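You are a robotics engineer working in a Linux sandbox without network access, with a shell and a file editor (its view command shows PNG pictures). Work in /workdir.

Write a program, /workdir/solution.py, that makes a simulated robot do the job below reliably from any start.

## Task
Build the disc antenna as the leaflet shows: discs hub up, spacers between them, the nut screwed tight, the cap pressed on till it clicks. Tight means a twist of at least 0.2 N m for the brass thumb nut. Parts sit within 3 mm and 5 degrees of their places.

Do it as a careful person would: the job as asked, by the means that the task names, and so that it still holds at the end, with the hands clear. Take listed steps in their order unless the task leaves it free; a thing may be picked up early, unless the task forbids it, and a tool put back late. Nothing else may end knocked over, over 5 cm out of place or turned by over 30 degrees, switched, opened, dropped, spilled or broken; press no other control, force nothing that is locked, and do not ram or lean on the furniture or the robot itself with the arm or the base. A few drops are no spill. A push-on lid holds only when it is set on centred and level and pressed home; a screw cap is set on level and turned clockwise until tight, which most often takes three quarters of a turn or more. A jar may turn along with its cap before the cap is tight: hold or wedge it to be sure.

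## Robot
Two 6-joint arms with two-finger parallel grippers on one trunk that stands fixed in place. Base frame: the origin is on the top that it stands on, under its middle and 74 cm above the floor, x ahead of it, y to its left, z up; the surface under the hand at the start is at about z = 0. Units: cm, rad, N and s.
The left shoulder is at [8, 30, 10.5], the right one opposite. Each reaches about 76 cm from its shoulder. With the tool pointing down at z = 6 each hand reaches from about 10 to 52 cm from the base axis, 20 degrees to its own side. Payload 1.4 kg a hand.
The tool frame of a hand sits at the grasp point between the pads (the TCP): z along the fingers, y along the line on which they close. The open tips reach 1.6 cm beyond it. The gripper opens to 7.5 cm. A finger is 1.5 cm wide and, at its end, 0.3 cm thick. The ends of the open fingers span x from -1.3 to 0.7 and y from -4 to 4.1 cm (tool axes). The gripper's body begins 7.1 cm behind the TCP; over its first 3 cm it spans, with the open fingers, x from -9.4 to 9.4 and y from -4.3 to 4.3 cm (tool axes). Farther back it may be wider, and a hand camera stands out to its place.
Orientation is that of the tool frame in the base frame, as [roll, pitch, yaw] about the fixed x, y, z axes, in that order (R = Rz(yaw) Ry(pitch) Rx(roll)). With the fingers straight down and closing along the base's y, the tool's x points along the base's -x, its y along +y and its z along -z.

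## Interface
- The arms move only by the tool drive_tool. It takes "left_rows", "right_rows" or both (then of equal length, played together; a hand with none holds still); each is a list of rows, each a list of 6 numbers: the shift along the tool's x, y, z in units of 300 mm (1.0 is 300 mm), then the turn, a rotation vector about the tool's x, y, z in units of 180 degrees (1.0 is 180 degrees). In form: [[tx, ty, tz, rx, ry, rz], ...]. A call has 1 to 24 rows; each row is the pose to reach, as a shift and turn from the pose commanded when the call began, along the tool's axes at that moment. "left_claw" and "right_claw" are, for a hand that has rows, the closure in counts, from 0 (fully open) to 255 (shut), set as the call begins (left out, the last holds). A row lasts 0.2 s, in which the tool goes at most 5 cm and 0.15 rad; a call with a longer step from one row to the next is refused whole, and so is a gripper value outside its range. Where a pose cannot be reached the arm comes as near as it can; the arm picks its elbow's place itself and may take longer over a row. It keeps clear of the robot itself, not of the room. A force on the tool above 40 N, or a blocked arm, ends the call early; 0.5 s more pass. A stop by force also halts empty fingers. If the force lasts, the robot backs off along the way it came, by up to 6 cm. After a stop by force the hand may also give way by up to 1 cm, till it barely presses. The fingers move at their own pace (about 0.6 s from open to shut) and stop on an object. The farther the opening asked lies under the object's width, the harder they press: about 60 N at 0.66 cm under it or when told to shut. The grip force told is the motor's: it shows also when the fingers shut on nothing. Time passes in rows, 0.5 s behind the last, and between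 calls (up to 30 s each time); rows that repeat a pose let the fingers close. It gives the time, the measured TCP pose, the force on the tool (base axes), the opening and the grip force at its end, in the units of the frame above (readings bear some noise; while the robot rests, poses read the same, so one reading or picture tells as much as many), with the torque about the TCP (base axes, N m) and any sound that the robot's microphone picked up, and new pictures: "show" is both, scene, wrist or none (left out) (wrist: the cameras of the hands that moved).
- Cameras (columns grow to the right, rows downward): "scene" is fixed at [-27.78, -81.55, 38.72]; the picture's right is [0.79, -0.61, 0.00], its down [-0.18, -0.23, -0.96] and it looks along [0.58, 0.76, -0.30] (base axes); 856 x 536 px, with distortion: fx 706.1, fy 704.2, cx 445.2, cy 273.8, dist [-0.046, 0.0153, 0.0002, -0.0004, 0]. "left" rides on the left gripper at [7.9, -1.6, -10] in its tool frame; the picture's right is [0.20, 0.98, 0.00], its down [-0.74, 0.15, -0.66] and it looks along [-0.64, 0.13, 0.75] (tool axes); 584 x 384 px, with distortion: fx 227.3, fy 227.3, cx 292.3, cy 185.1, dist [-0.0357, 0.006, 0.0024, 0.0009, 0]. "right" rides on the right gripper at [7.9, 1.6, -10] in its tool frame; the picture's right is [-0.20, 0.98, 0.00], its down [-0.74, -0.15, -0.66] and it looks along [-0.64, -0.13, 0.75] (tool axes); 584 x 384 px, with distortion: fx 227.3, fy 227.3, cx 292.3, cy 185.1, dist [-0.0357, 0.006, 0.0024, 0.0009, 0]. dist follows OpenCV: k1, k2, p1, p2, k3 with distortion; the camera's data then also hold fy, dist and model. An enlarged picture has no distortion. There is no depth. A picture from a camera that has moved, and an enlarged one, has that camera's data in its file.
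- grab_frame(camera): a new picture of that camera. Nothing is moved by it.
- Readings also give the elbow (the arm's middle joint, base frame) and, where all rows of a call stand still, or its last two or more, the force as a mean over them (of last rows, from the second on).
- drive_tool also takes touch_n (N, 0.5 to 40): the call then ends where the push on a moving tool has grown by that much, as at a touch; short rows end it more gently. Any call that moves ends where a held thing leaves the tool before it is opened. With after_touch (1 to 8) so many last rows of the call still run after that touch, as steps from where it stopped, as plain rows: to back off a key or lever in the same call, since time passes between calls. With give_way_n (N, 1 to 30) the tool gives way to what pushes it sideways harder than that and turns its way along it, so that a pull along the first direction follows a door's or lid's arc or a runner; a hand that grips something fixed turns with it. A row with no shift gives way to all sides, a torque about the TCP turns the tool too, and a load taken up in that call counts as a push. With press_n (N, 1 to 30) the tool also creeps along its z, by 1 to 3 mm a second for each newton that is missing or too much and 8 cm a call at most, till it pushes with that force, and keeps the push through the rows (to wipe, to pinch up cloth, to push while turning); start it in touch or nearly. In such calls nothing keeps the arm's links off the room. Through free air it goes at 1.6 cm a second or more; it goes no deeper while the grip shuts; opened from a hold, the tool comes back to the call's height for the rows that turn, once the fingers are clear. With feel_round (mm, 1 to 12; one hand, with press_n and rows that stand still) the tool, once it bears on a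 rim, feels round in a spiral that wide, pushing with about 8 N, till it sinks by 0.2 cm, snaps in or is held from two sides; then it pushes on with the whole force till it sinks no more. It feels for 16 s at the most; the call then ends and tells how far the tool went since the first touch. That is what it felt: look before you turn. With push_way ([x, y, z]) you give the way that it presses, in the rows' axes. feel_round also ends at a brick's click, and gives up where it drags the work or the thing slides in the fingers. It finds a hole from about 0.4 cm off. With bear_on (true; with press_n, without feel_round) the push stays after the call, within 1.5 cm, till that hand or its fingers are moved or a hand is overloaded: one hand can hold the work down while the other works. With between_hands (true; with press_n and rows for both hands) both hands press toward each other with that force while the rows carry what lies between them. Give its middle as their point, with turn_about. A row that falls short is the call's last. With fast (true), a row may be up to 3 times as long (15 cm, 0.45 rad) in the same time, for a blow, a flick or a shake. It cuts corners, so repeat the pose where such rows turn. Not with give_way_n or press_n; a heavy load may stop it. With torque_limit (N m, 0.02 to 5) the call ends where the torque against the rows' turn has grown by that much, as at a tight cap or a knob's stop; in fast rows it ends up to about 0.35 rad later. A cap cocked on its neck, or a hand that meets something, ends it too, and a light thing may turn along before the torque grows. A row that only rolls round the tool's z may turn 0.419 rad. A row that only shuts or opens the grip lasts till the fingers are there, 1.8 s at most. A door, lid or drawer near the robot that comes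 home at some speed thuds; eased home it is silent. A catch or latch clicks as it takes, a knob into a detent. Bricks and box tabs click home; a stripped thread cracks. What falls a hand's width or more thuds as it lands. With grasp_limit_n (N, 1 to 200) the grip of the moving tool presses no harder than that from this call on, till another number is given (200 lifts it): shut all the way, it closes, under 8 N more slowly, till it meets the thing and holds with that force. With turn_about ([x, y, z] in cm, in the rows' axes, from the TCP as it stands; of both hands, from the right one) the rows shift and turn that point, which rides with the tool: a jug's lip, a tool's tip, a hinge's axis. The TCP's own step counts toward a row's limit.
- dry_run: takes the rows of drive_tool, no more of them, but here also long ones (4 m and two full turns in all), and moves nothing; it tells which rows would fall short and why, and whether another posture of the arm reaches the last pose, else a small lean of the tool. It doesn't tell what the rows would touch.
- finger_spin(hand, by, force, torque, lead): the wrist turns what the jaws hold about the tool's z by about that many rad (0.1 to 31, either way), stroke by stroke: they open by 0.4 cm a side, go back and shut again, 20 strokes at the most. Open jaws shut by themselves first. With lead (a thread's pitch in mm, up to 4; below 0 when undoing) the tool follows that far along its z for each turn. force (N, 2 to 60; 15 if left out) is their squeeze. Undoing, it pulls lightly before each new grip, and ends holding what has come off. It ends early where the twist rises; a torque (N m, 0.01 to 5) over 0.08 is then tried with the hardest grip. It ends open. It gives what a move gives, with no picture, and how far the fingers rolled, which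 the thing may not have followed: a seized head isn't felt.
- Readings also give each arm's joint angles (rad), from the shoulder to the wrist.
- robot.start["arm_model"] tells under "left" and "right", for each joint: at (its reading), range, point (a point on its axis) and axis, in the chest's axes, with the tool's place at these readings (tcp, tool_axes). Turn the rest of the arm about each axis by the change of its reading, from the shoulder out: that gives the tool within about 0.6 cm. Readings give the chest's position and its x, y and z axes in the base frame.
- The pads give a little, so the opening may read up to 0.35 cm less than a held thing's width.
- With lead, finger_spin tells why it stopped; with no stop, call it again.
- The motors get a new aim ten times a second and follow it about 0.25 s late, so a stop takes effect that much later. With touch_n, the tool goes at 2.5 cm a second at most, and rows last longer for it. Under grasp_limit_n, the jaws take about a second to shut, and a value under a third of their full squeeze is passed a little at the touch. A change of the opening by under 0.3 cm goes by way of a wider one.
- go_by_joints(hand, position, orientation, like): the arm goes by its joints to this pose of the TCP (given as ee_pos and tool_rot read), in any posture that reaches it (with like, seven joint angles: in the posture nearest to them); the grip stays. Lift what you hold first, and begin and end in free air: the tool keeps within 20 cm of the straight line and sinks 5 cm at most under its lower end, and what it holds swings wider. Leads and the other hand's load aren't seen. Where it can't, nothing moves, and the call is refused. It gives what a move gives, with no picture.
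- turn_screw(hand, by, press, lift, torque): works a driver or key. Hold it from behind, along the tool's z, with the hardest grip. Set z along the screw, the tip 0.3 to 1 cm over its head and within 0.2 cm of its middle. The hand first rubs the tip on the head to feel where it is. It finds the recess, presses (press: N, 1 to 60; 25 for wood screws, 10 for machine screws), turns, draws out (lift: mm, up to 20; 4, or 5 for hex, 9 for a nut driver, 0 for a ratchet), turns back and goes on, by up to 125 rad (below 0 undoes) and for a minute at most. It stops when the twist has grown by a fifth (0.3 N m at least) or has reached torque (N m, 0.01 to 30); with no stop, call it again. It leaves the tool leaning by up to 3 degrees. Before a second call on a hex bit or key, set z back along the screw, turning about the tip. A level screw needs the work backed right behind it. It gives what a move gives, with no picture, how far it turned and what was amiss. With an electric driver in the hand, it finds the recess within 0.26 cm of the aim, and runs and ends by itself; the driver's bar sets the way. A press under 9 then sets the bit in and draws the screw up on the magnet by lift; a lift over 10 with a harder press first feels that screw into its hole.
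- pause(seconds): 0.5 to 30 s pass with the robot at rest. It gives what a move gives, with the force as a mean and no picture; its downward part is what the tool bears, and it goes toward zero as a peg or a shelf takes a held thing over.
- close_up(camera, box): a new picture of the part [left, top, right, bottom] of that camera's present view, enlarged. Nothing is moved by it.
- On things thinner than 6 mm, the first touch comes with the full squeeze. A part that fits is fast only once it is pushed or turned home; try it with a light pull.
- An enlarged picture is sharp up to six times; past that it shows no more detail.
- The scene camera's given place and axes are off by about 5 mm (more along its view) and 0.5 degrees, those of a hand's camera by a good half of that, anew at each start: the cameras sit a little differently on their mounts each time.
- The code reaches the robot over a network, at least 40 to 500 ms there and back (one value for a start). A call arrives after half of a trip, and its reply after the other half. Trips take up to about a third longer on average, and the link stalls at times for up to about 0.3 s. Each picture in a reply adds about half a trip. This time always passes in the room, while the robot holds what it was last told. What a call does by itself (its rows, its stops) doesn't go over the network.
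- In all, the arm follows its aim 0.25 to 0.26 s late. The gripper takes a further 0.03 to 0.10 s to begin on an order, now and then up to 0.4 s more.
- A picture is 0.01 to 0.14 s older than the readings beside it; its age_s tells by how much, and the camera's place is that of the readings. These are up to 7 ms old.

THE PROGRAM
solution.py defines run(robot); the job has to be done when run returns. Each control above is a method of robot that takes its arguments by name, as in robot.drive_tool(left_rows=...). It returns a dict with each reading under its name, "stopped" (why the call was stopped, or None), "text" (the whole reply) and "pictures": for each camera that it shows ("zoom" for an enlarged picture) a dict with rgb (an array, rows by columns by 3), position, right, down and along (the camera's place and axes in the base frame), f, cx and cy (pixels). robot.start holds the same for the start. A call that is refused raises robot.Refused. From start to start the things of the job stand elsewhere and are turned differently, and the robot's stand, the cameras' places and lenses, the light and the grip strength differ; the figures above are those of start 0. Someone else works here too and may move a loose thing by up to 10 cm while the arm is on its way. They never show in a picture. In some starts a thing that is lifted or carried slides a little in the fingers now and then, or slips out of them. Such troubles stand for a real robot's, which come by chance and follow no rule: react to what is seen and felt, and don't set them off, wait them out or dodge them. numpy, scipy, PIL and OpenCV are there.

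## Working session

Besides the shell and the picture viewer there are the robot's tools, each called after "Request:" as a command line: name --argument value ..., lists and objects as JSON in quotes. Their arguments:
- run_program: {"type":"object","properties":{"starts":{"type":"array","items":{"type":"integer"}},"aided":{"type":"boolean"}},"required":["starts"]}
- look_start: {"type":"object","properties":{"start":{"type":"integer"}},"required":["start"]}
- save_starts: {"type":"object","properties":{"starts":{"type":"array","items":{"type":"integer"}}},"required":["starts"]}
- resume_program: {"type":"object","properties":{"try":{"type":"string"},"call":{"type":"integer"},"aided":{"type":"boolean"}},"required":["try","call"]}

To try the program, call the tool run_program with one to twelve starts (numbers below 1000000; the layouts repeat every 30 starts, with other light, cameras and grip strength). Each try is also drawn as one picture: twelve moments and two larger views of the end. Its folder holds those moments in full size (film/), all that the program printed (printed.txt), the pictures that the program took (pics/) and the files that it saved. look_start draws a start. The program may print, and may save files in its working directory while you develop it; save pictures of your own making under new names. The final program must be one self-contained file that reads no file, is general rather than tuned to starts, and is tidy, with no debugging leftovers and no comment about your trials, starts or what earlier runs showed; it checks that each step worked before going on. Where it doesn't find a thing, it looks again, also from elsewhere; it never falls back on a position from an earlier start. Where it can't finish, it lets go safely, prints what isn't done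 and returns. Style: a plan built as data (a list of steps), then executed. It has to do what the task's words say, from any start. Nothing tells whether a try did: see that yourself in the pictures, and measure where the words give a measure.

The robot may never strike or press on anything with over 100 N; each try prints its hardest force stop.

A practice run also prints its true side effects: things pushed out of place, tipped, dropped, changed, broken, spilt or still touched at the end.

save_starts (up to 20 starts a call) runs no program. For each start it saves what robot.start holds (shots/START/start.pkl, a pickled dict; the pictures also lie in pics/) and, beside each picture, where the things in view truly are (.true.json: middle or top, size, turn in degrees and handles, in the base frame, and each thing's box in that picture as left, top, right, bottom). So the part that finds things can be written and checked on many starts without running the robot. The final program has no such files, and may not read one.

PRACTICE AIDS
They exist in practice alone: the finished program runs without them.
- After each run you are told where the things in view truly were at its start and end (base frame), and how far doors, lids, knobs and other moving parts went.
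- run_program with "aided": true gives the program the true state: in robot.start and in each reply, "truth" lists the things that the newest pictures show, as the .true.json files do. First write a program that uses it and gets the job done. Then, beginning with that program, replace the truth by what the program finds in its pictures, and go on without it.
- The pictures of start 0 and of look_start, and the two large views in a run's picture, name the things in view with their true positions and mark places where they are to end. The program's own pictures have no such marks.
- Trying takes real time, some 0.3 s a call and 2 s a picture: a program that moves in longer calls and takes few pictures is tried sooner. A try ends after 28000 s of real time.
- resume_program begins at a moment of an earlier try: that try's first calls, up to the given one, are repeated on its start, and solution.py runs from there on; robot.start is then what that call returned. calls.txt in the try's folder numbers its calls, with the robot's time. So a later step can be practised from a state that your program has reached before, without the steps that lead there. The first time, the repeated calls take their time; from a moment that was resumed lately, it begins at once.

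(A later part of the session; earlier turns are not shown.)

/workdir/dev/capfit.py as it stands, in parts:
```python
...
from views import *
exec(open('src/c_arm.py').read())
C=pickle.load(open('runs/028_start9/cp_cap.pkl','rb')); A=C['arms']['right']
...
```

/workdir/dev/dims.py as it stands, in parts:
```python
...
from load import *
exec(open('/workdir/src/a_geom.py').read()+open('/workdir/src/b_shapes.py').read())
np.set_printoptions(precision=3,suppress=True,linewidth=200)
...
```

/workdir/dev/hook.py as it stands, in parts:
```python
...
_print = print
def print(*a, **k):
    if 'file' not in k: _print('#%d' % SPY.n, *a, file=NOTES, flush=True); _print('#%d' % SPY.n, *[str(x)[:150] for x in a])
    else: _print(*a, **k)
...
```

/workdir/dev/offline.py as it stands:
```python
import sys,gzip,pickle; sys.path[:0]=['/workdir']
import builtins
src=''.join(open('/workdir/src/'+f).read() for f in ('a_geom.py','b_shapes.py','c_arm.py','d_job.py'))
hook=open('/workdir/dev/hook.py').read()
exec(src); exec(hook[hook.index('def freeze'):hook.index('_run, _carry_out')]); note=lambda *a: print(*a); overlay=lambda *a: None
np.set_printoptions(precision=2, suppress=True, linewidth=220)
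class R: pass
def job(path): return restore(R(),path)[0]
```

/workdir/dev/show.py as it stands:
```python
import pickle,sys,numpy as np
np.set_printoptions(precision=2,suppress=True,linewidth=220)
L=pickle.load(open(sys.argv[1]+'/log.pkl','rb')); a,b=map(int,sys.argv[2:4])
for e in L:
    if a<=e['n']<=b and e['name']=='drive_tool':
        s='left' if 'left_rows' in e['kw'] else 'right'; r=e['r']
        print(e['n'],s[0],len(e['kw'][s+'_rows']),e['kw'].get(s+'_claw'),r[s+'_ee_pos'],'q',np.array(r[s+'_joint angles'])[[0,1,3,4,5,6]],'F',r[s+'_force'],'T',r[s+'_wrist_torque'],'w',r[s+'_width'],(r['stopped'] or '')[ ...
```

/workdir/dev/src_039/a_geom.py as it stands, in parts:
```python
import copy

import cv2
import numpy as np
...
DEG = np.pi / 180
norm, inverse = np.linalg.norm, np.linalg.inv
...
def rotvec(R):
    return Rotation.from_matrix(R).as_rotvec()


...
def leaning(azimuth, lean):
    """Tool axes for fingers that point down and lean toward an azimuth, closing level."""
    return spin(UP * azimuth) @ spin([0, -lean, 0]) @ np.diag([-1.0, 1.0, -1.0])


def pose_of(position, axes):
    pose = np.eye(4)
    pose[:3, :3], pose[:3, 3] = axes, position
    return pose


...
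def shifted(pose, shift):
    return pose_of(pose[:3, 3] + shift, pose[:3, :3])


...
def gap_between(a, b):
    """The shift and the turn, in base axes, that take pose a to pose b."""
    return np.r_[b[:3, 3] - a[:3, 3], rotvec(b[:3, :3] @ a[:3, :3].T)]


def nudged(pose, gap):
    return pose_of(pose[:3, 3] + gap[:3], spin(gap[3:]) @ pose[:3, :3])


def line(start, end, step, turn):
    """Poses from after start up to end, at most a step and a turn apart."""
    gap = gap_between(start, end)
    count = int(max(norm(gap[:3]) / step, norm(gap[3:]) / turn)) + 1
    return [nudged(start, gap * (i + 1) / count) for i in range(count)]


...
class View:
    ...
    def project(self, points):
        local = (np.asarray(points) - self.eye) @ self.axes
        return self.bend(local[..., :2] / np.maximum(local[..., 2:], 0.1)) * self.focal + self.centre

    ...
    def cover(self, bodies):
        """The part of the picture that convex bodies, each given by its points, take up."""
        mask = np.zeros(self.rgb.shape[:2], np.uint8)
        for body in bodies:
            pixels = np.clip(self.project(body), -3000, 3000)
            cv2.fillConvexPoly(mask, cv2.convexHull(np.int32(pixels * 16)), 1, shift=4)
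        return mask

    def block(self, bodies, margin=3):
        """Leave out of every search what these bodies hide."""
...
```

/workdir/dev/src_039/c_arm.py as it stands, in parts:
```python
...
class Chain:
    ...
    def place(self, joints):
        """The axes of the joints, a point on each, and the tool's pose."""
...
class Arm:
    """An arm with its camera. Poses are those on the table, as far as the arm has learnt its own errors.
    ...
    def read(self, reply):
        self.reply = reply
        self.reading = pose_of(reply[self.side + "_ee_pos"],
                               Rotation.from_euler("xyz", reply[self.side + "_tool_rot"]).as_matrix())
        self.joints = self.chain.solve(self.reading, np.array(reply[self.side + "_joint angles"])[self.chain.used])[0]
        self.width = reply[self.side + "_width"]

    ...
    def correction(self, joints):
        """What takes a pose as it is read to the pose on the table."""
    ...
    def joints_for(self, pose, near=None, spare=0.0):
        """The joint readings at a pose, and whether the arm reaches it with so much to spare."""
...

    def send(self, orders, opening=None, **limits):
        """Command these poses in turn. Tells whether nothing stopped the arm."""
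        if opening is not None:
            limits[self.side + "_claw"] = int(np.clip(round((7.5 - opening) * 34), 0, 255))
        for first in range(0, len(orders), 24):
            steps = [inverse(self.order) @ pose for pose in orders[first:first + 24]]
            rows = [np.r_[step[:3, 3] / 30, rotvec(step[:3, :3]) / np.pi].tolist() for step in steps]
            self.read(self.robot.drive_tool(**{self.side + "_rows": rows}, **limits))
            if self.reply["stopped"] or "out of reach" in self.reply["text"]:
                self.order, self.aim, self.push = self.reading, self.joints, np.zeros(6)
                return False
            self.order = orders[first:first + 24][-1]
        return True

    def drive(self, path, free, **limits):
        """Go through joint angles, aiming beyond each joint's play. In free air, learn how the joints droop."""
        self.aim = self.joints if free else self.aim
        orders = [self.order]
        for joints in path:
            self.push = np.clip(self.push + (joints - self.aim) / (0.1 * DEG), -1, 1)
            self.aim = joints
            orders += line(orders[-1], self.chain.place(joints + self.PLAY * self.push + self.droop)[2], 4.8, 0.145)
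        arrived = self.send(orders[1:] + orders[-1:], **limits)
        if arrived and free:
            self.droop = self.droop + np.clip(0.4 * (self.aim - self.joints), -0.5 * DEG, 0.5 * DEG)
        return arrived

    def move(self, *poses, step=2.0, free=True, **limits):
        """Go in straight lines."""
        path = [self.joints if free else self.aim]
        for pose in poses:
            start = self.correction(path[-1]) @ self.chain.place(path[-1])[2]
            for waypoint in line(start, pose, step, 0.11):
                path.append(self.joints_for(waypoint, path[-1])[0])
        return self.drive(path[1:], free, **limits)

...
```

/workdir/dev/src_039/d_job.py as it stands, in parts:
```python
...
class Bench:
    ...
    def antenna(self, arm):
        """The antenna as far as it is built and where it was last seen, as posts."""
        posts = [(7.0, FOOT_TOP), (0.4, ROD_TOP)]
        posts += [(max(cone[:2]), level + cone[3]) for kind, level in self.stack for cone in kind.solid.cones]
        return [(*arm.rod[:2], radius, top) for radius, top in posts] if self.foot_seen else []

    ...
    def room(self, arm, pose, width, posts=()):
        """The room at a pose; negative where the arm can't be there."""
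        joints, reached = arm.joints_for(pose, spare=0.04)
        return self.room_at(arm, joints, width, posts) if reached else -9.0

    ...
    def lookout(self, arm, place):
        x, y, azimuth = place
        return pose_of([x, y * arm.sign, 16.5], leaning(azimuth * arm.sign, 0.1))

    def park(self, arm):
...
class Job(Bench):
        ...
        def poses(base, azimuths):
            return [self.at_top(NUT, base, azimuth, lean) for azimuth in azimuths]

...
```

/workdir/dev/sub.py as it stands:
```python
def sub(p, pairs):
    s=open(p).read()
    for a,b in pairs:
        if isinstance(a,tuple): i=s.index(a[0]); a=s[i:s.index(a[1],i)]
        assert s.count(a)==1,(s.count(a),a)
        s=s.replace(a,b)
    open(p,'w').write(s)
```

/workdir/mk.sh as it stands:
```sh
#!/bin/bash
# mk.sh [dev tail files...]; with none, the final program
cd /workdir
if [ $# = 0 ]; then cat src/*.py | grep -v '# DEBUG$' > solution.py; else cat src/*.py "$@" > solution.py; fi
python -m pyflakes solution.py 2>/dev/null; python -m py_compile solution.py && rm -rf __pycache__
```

```bash
cd /workdir && cat > dev/e50.py <<'E'
def main(robot):
    arm = Arm(robot, 'left')
    def show(tag):
        t = [l[:200] for l in arm.reply['text'].split('\n') if 'out of reach' in l]
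        _print(tag, gap_between(home, arm.reading) * [1, 1, 1, 57.3, 57.3, 57.3], arm.joints, t)
    def raw(poses, cur):
        rows = [np.r_[s[:3, 3] / 30, rotvec(s[:3, :3]) / np.pi].tolist() for s in (inverse(cur) @ p for p in poses)]
        arm.read(robot.drive_tool(left_rows=rows)); return poses[-1]
    home = cur = arm.reading
    far = shifted(home, [22, 0, 6])
    cur = raw(line(cur, far, 3, 0.1), cur); show('far')
    cur = raw([cur] * 3, cur); show('hold')
    cur = raw(line(cur, home, 3, 0.1), cur); show('back')
    home = cur = arm.reading
    arm.read(robot.drive_tool(left_rows=[[0, 0, 0, 0, 0, a / np.pi] for a in np.arange(1, 8) * 0.35])); show('roll')
    arm.read(robot.drive_tool(left_rows=[[0, 0, 0, 0, 0, a / np.pi] for a in np.arange(1, 4) * 0.35])); show('roll')
    arm.read(robot.drive_tool(left_rows=[[0, 0, 0, 0, 0, 0]] * 3)); show('hold')
    arm.read(robot.drive_tool(left_rows=[[0, 0, 0, 0, 0, -a / np.pi] for a in np.arange(1, 4) * 0.35])); show('unroll')
    arm.read(robot.drive_tool(left_rows=[[0, 0, 0, 0, 0, -a / np.pi] for a in np.arange(1, 8) * 0.35])); show('unroll')
E
./mk.sh dev/hook.py dev/e50.py; python dev/show.py runs/039_start116 780 795 2>&1 | cut -c1-260 | head -50
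```

```text
780 r 2 None [22.67, -11.06, 19.68] q [ 0.65 -0.27  1.8   1.27  1.06 -0.96] F [-4.2, -1.3, -4.2] T [-0.05, -0.09, -0.09] w 3.83 
781 r 4 255 [22.62, -10.97, 19.71] q [ 0.66 -0.27  1.8   1.27  1.06 -0.97] F [1.2, -0.8, 0.2] T [0.11, 0.31, 0.03] w 2.32 
782 r 6 None [22.19, -11.24, 19.69] q [ 0.75 -0.39  1.9   1.1   1.3  -0.45] F [3.4, -1.0, 3.7] T [0.25, 0.1, 0.25] w 2.32 
783 r 6 None [21.87, -11.11, 19.68] q [ 0.89 -0.42  1.93  1.06  1.6   0.02] F [-2.8, -4.8, -0.3] T [0.29, -0.19, 0.29] w 2.32 
784 r 5 None [21.51, -10.87, 19.66] q [ 0.99 -0.38  1.89  1.12  1.82  0.4 ] F [-3.6, -4.1, 0.8] T [-0.01, -0.17, 0.34] w 2.32 
785 r 5 None [21.36, -10.47, 19.72] q [ 1.06 -0.28  1.8   1.26  2.    0.82] F [-4.7, -2.1, 1.4] T [-0.18, -0.22, 0.11] w 2.32 
786 r 4 126 [21.2, -10.4, 19.68] q [ 1.07 -0.28  1.8   1.26  1.99  0.82] F [0.2, 1.0, 2.0] T [0.03, 0.09, 0.01] w 3.83 
787 r 19 None [23.9, -9.69, 20.92] q [ 0.63 -0.26  1.77  1.22  1.   -0.97] F [-3.7, 4.7, 1.3] T [-0.07, 0.0, -0.22] w 3.83 
789 r 3 None [23.79, -9.84, 20.92] q [ 0.62 -0.28  1.8   1.2   0.99 -0.98] F [3.4, 6.9, 8.7] T [0.02, 0.13, -0.2] w 3.83 
790 r 4 255 [22.33, -10.14, 20.88] q [ 0.63 -0.29  1.8   1.24  0.96 -0.97] F [-1.0, 5.0, 12.4] T [-0.15, -0.02, -0.1] w 0.01 
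791 r 3 None [22.28, -10.87, 24.03] q [ 0.61 -0.24  1.62  1.41  0.98 -0.98] F [-3.8, -0.2, -4.7] T [0.11, 0.06, -0.03] w 0.01 
792 l 3 248 [22.53, 38.32, 16.24] q [-0.46 -0.26  1.89  1.4   1.58  0.03] F [-3.0, -3.6, -3.8] T [0.05, 0.09, 0.05] w 0.14 
793 r 24 248 [22.21, -37.8, 16.38] q [-0.43 -0.24  1.87  1.43  1.59  0.02] F [3.5, -2.6, 3.8] T [0.08, 0.09, 0.05] w 0.2 
794 r 1 248 [22.21, -37.79, 16.36] q [-0.43 -0.24  1.87  1.43  1.59  0.02] F [2.7, -1.3, 2.6] T [0.07, 0.04, 0.08] w 0.2 
795 r 22 126 [22.07, -12.01, 22.52] q [ 0.83 -0.42  1.81  1.16  1.54 -0.07] F [1.8, 2.1, 4.3] T [-0.06, 0.08, -0.06] w 3.79 
```

Request:
run_program --starts '[116]' --aided true

```text
start 116: the program ran to its end; ended at 11 s after 8 calls; force stops 0; side effects: none; picture: runs/040_start116/film.png
truly, at the start (base frame, cm): antenna foot middle [22.4, -10.3, 10.4], turned -150.0 degrees; large silver disc middle [35.2, 23.3, 1.0], turned -89.0 degrees; short white spacer middle [21.5, -33.2, 1.0], turned -169.0 degrees; copper disc middle [36.4, 12.7, 1.0], turned -89.0 degrees; short white spacer middle [22.8, -39.5, 1.0], turned -90.0 degrees; gold disc middle [24.0, 25.7, 1.0], turned -8.0 degrees; long black spacer middle [22.8, -46.5, 1.4], turned -90.0 degrees; small silver disc middle [22.6, 12.1, 1.0], turned -89.0 degrees; long black spacer middle [29.4, -32.5, 1.4], turned -90.0 degrees; small silver disc middle [27.6, 17.2, 1.0], turned -89.0 degrees; long black spacer middle [29.4, -39.5, 1.4], turned -90.0 degrees; small silver disc middle [37.4, -33.5, 1.0], turned -90.0 degrees; brass thumb nut middle [36.7, -39.8, 1.1], turned 88.0 degrees; red tip cap middle [38.6, -44.8, 1.2], turned -60.0 degrees; blue test lead middle [33.0, 37.5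, 0.3]; antenna leaflet middle [55.9, -22.4, 13.3], turned -90.0 degrees
truly, at the end (base frame, cm): antenna foot middle [22.4, -10.3, 10.4], turned -150.0 degrees; large silver disc middle [35.2, 23.3, 1.0], turned -89.0 degrees; short white spacer middle [21.5, -33.2, 1.0], turned -169.0 degrees; copper disc middle [36.4, 12.7, 1.0], turned -89.0 degrees; short white spacer middle [22.8, -39.5, 1.0], turned -90.0 degrees; gold disc middle [24.0, 25.7, 1.0], turned -8.0 degrees; long black spacer middle [22.8, -46.5, 1.4], turned -90.0 degrees; small silver disc middle [22.6, 12.1, 1.0], turned -89.0 degrees; long black spacer middle [29.4, -32.5, 1.4], turned -90.0 degrees; small silver disc middle [27.6, 17.2, 1.0], turned -89.0 degrees; long black spacer middle [29.4, -39.5, 1.4], turned -90.0 degrees; small silver disc middle [37.4, -33.5, 1.0], turned -90.0 degrees; brass thumb nut middle [36.7, -39.8, 1.1], turned 88.0 degrees; red tip cap middle [38.6, -44.8, 1.2], turned -60.0 degrees; blue test plug middle [20.9, 35.5, 0.6], turned 90.0 degrees; blue test plug middle [20.9, 39.5, 0.6], turned 90.0 degrees
far [ 3.25 -0.07  0.8   0.   -0.69  0.  ] [0.01 0.58 1.02 1.53 1.56 0.01] ['left hand out of reach, approached as far as the arm can: row 2 (row 2: joint 4 at its end (1 is at the shoulder); short by 2.5 cm and 0.0 rad)']
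hold [ 3.13 -0.03  0.84  0.   -0.4  -0.  ] [0.   0.58 1.01 1.53 1.56 0.01] []
back [-19.17   0.    -5.19  -0.     0.8   -0.06] [ 0.01 -0.29  2.26  1.18  1.56  0.01] []
roll [   0.31   -0.04   -0.02    0.49   -2.7  -124.45] [ 0.3  -0.58  2.42  1.28  1.56 -1.87] ["left hand out of reach, approached as far as the arm can: row 7 (row 7: the arm would meet the robot's body; short by 0.0 cm and 0.244 rad)"]
roll [   0.35   -0.07   -0.02    0.39   -2.6  -125.71] [ 0.29 -0.58  2.42  1.28  1.56 -1.89] ["left hand out of reach, approached as far as the arm can: row 1 (row 1: the arm would meet the robot's body; short by 0.0 cm and 0.349 rad)"]
hold [   0.35   -0.07   -0.02    0.39   -2.6  -125.71] [ 0.29 -0.58  2.42  1.28  1.56 -1.89] []
unroll [  0.09   0.02  -0.15  -0.25  -1.37 -68.14] [ 0.25 -0.39  2.33  1.2   1.56 -0.93] []
unroll [ 0.19  0.29 -0.08 -0.05 -0.87 70.77] [-0.25 -0.41  2.34  1.2   1.56  0.99] []
```

```bash
cd /workdir
python - <<'E'
import sys; sys.path.insert(0,'dev')
from sub import sub
sub('src/a_geom.py',[("import copy\n","import copy\nimport re\n"),
("""        for body in bodies:
            pixels = np.clip(self.project(body), -3000, 3000)
            cv2.fillConvexPoly(mask, cv2.convexHull(np.int32(pixels * 16)), 1, shift=4)
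""","""        for body in bodies:
            ahead = body[(body - self.eye) @ self.axes[:, 2] > 0.5]
            if len(ahead):
                pixels = np.clip(self.project(ahead), -3000, 3000)
                cv2.fillConvexPoly(mask, cv2.convexHull(np.int32(pixels * 16)), 1, shift=4)
""")])
sub('src/c_arm.py',[
(("        for first in range(0, len(orders), 24):","    def drive("),
'''        for batch in (orders[first:first + 24] for first in range(0, len(orders), 24)):
            steps = [inverse(self.order) @ pose for pose in batch]
            rows = [np.r_[step[:3, 3] / 30, rotvec(step[:3, :3]) / np.pi].tolist() for step in steps]
            self.read(self.robot.drive_tool(**{self.side + "_rows": rows}, **limits))
            if self.reply["stopped"] or "out of reach" in self.reply["text"]:
                self.order, self.aim, self.push = self.order_left(batch), self.joints, np.zeros(6)
                return False
            self.order = batch[-1]
        return True

    def order_left(self, orders):
        """The command that holds after a call that ended early: where it stopped, or as near to a row as it came."""
        short = re.search(r"row (\\d+):.* short by ([\\d.]+) cm and ([\\d.]+) rad", self.reply["text"])
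        if self.reply["stopped"] or not short:
            return self.reading
        last = orders[int(short[1]) - 1]
        gap = gap_between(last, self.reading).reshape(2, 3)
        share = np.minimum([float(short[2]), float(short[3])] / (norm(gap, axis=1) + 1e-9), 1)
        return nudged(last, (gap * share[:, None]).ravel())

'''),
('''    def send(self, orders''','''    def pose_at(self, joints):
        return self.correction(joints) @ self.chain.place(joints)[2]

    def send(self, orders'''),
('''            start = self.correction(path[-1]) @ self.chain.place(path[-1])[2]
            for waypoint in line(start, pose, step, 0.11):''','''            for waypoint in line(self.pose_at(path[-1]), pose, step, 0.11):'''),
])
sub('src/d_job.py',[
('''        x, y, azimuth = place
        return pose_of([x, y * arm.sign, 16.5], leaning(azimuth * arm.sign, 0.1))
''','''        """The pose from which a hand looks over the bench at a place, or the nearest to it that the arm can take."""
        x, y, azimuth = place
        pose = pose_of([x, y * arm.sign, 16.5], leaning(azimuth * arm.sign, 0.1))
        return arm.pose_at(arm.joints_for(pose, spare=0.07)[0])
''')])
E
ls runs/039_start114/cp*; cat > /tmp/t.py <<'E'
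exec(open('/workdir/dev/offline.py').read())
import glob
for run in ('039_start114','039_start116','039_start66'):
    J=job(sorted(glob.glob('/workdir/runs/%s/cp*.gz'%run))[6])
    for a in J.arms.values():
        out=[]
        for i,p in enumerate(J.LOOKOUTS):
            pose=J.lookout(a,p); x,y,az=p
            g=gap_between(pose_of([x,y*a.sign,16.5],leaning(az*a.sign,0.1)),pose)
            out.append('%d: %.1f (%.1fcm %.1fdeg)'%(i,J.room(a,pose,0,J.antenna(a)),norm(g[:3]),norm(g[3:])/DEG))
        print(run,a.side,*out)
E
python /tmp/t.py
```

```text
runs/039_start114/cp0000.gz
runs/039_start114/cp0008.gz
runs/039_start114/cp0016.gz
runs/039_start114/cp0034.gz
runs/039_start114/cp0046.gz
runs/039_start114/cp0096.gz
runs/039_start114/cp0141.gz
runs/039_start114/cp0183.gz
runs/039_start114/cp0227.gz
runs/039_start114/cp0260.gz
runs/039_start114/cp0295.gz
runs/039_start114/cp0330.gz
runs/039_start114/cp0365.gz
runs/039_start114/cp0400.gz
runs/039_start114/cp0435.gz
039_start114 left 0: 9.7 (0.8cm 1.8deg) 1: 15.8 (0.1cm 0.1deg) 2: 12.0 (0.7cm 2.1deg) 3: 11.1 (0.4cm 0.5deg) 4: 15.6 (0.1cm 0.3deg) 5: 15.9 (0.2cm 0.3deg) 6: 9.4 (2.1cm 4.8deg)
039_start114 right 0: 9.7 (0.0cm 0.0deg) 1: 15.8 (0.0cm 0.0deg) 2: 12.2 (0.0cm 0.0deg) 3: 11.7 (0.0cm 0.0deg) 4: 15.5 (0.0cm 0.0deg) 5: 16.4 (0.0cm 0.0deg) 6: 9.1 (1.1cm 2.4deg)
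039_start116 left 0: 9.7 (0.0cm 0.0deg) 1: 15.9 (0.0cm 0.0deg) 2: 12.2 (0.0cm 0.0deg) 3: 11.7 (0.0cm 0.0deg) 4: 15.5 (0.0cm 0.0deg) 5: 16.3 (0.0cm 0.0deg) 6: 9.1 (0.7cm 1.5deg)
039_start116 right 0: 9.7 (0.0cm 0.0deg) 1: 15.8 (0.0cm 0.0deg) 2: 11.9 (0.0cm 0.0deg) 3: 11.7 (0.0cm 0.0deg) 4: 12.7 (0.0cm 0.0deg) 5: 16.3 (0.0cm 0.0deg) 6: 9.0 (1.0cm 2.2deg)
039_start66 left 0: 9.6 (0.1cm 0.1deg) 1: 15.8 (0.0cm 0.1deg) 2: 12.1 (0.1cm 0.1deg) 3: 11.7 (0.1cm 0.1deg) 4: 15.5 (0.1cm 0.1deg) 5: 16.3 (0.1cm 0.0deg) 6: 9.0 (0.7cm 1.6deg)
039_start66 right 0: 9.6 (0.1cm 0.1deg) 1: 15.9 (0.0cm 0.1deg) 2: 12.1 (0.1cm 0.1deg) 3: 11.7 (0.0cm 0.1deg) 4: 14.8 (0.0cm 0.1deg) 5: 16.4 (0.0cm 0.1deg) 6: 9.0 (0.6cm 1.4deg)
```

```bash
cd /workdir && ./mk.sh dev/hook.py
```

```text
(no output)
```

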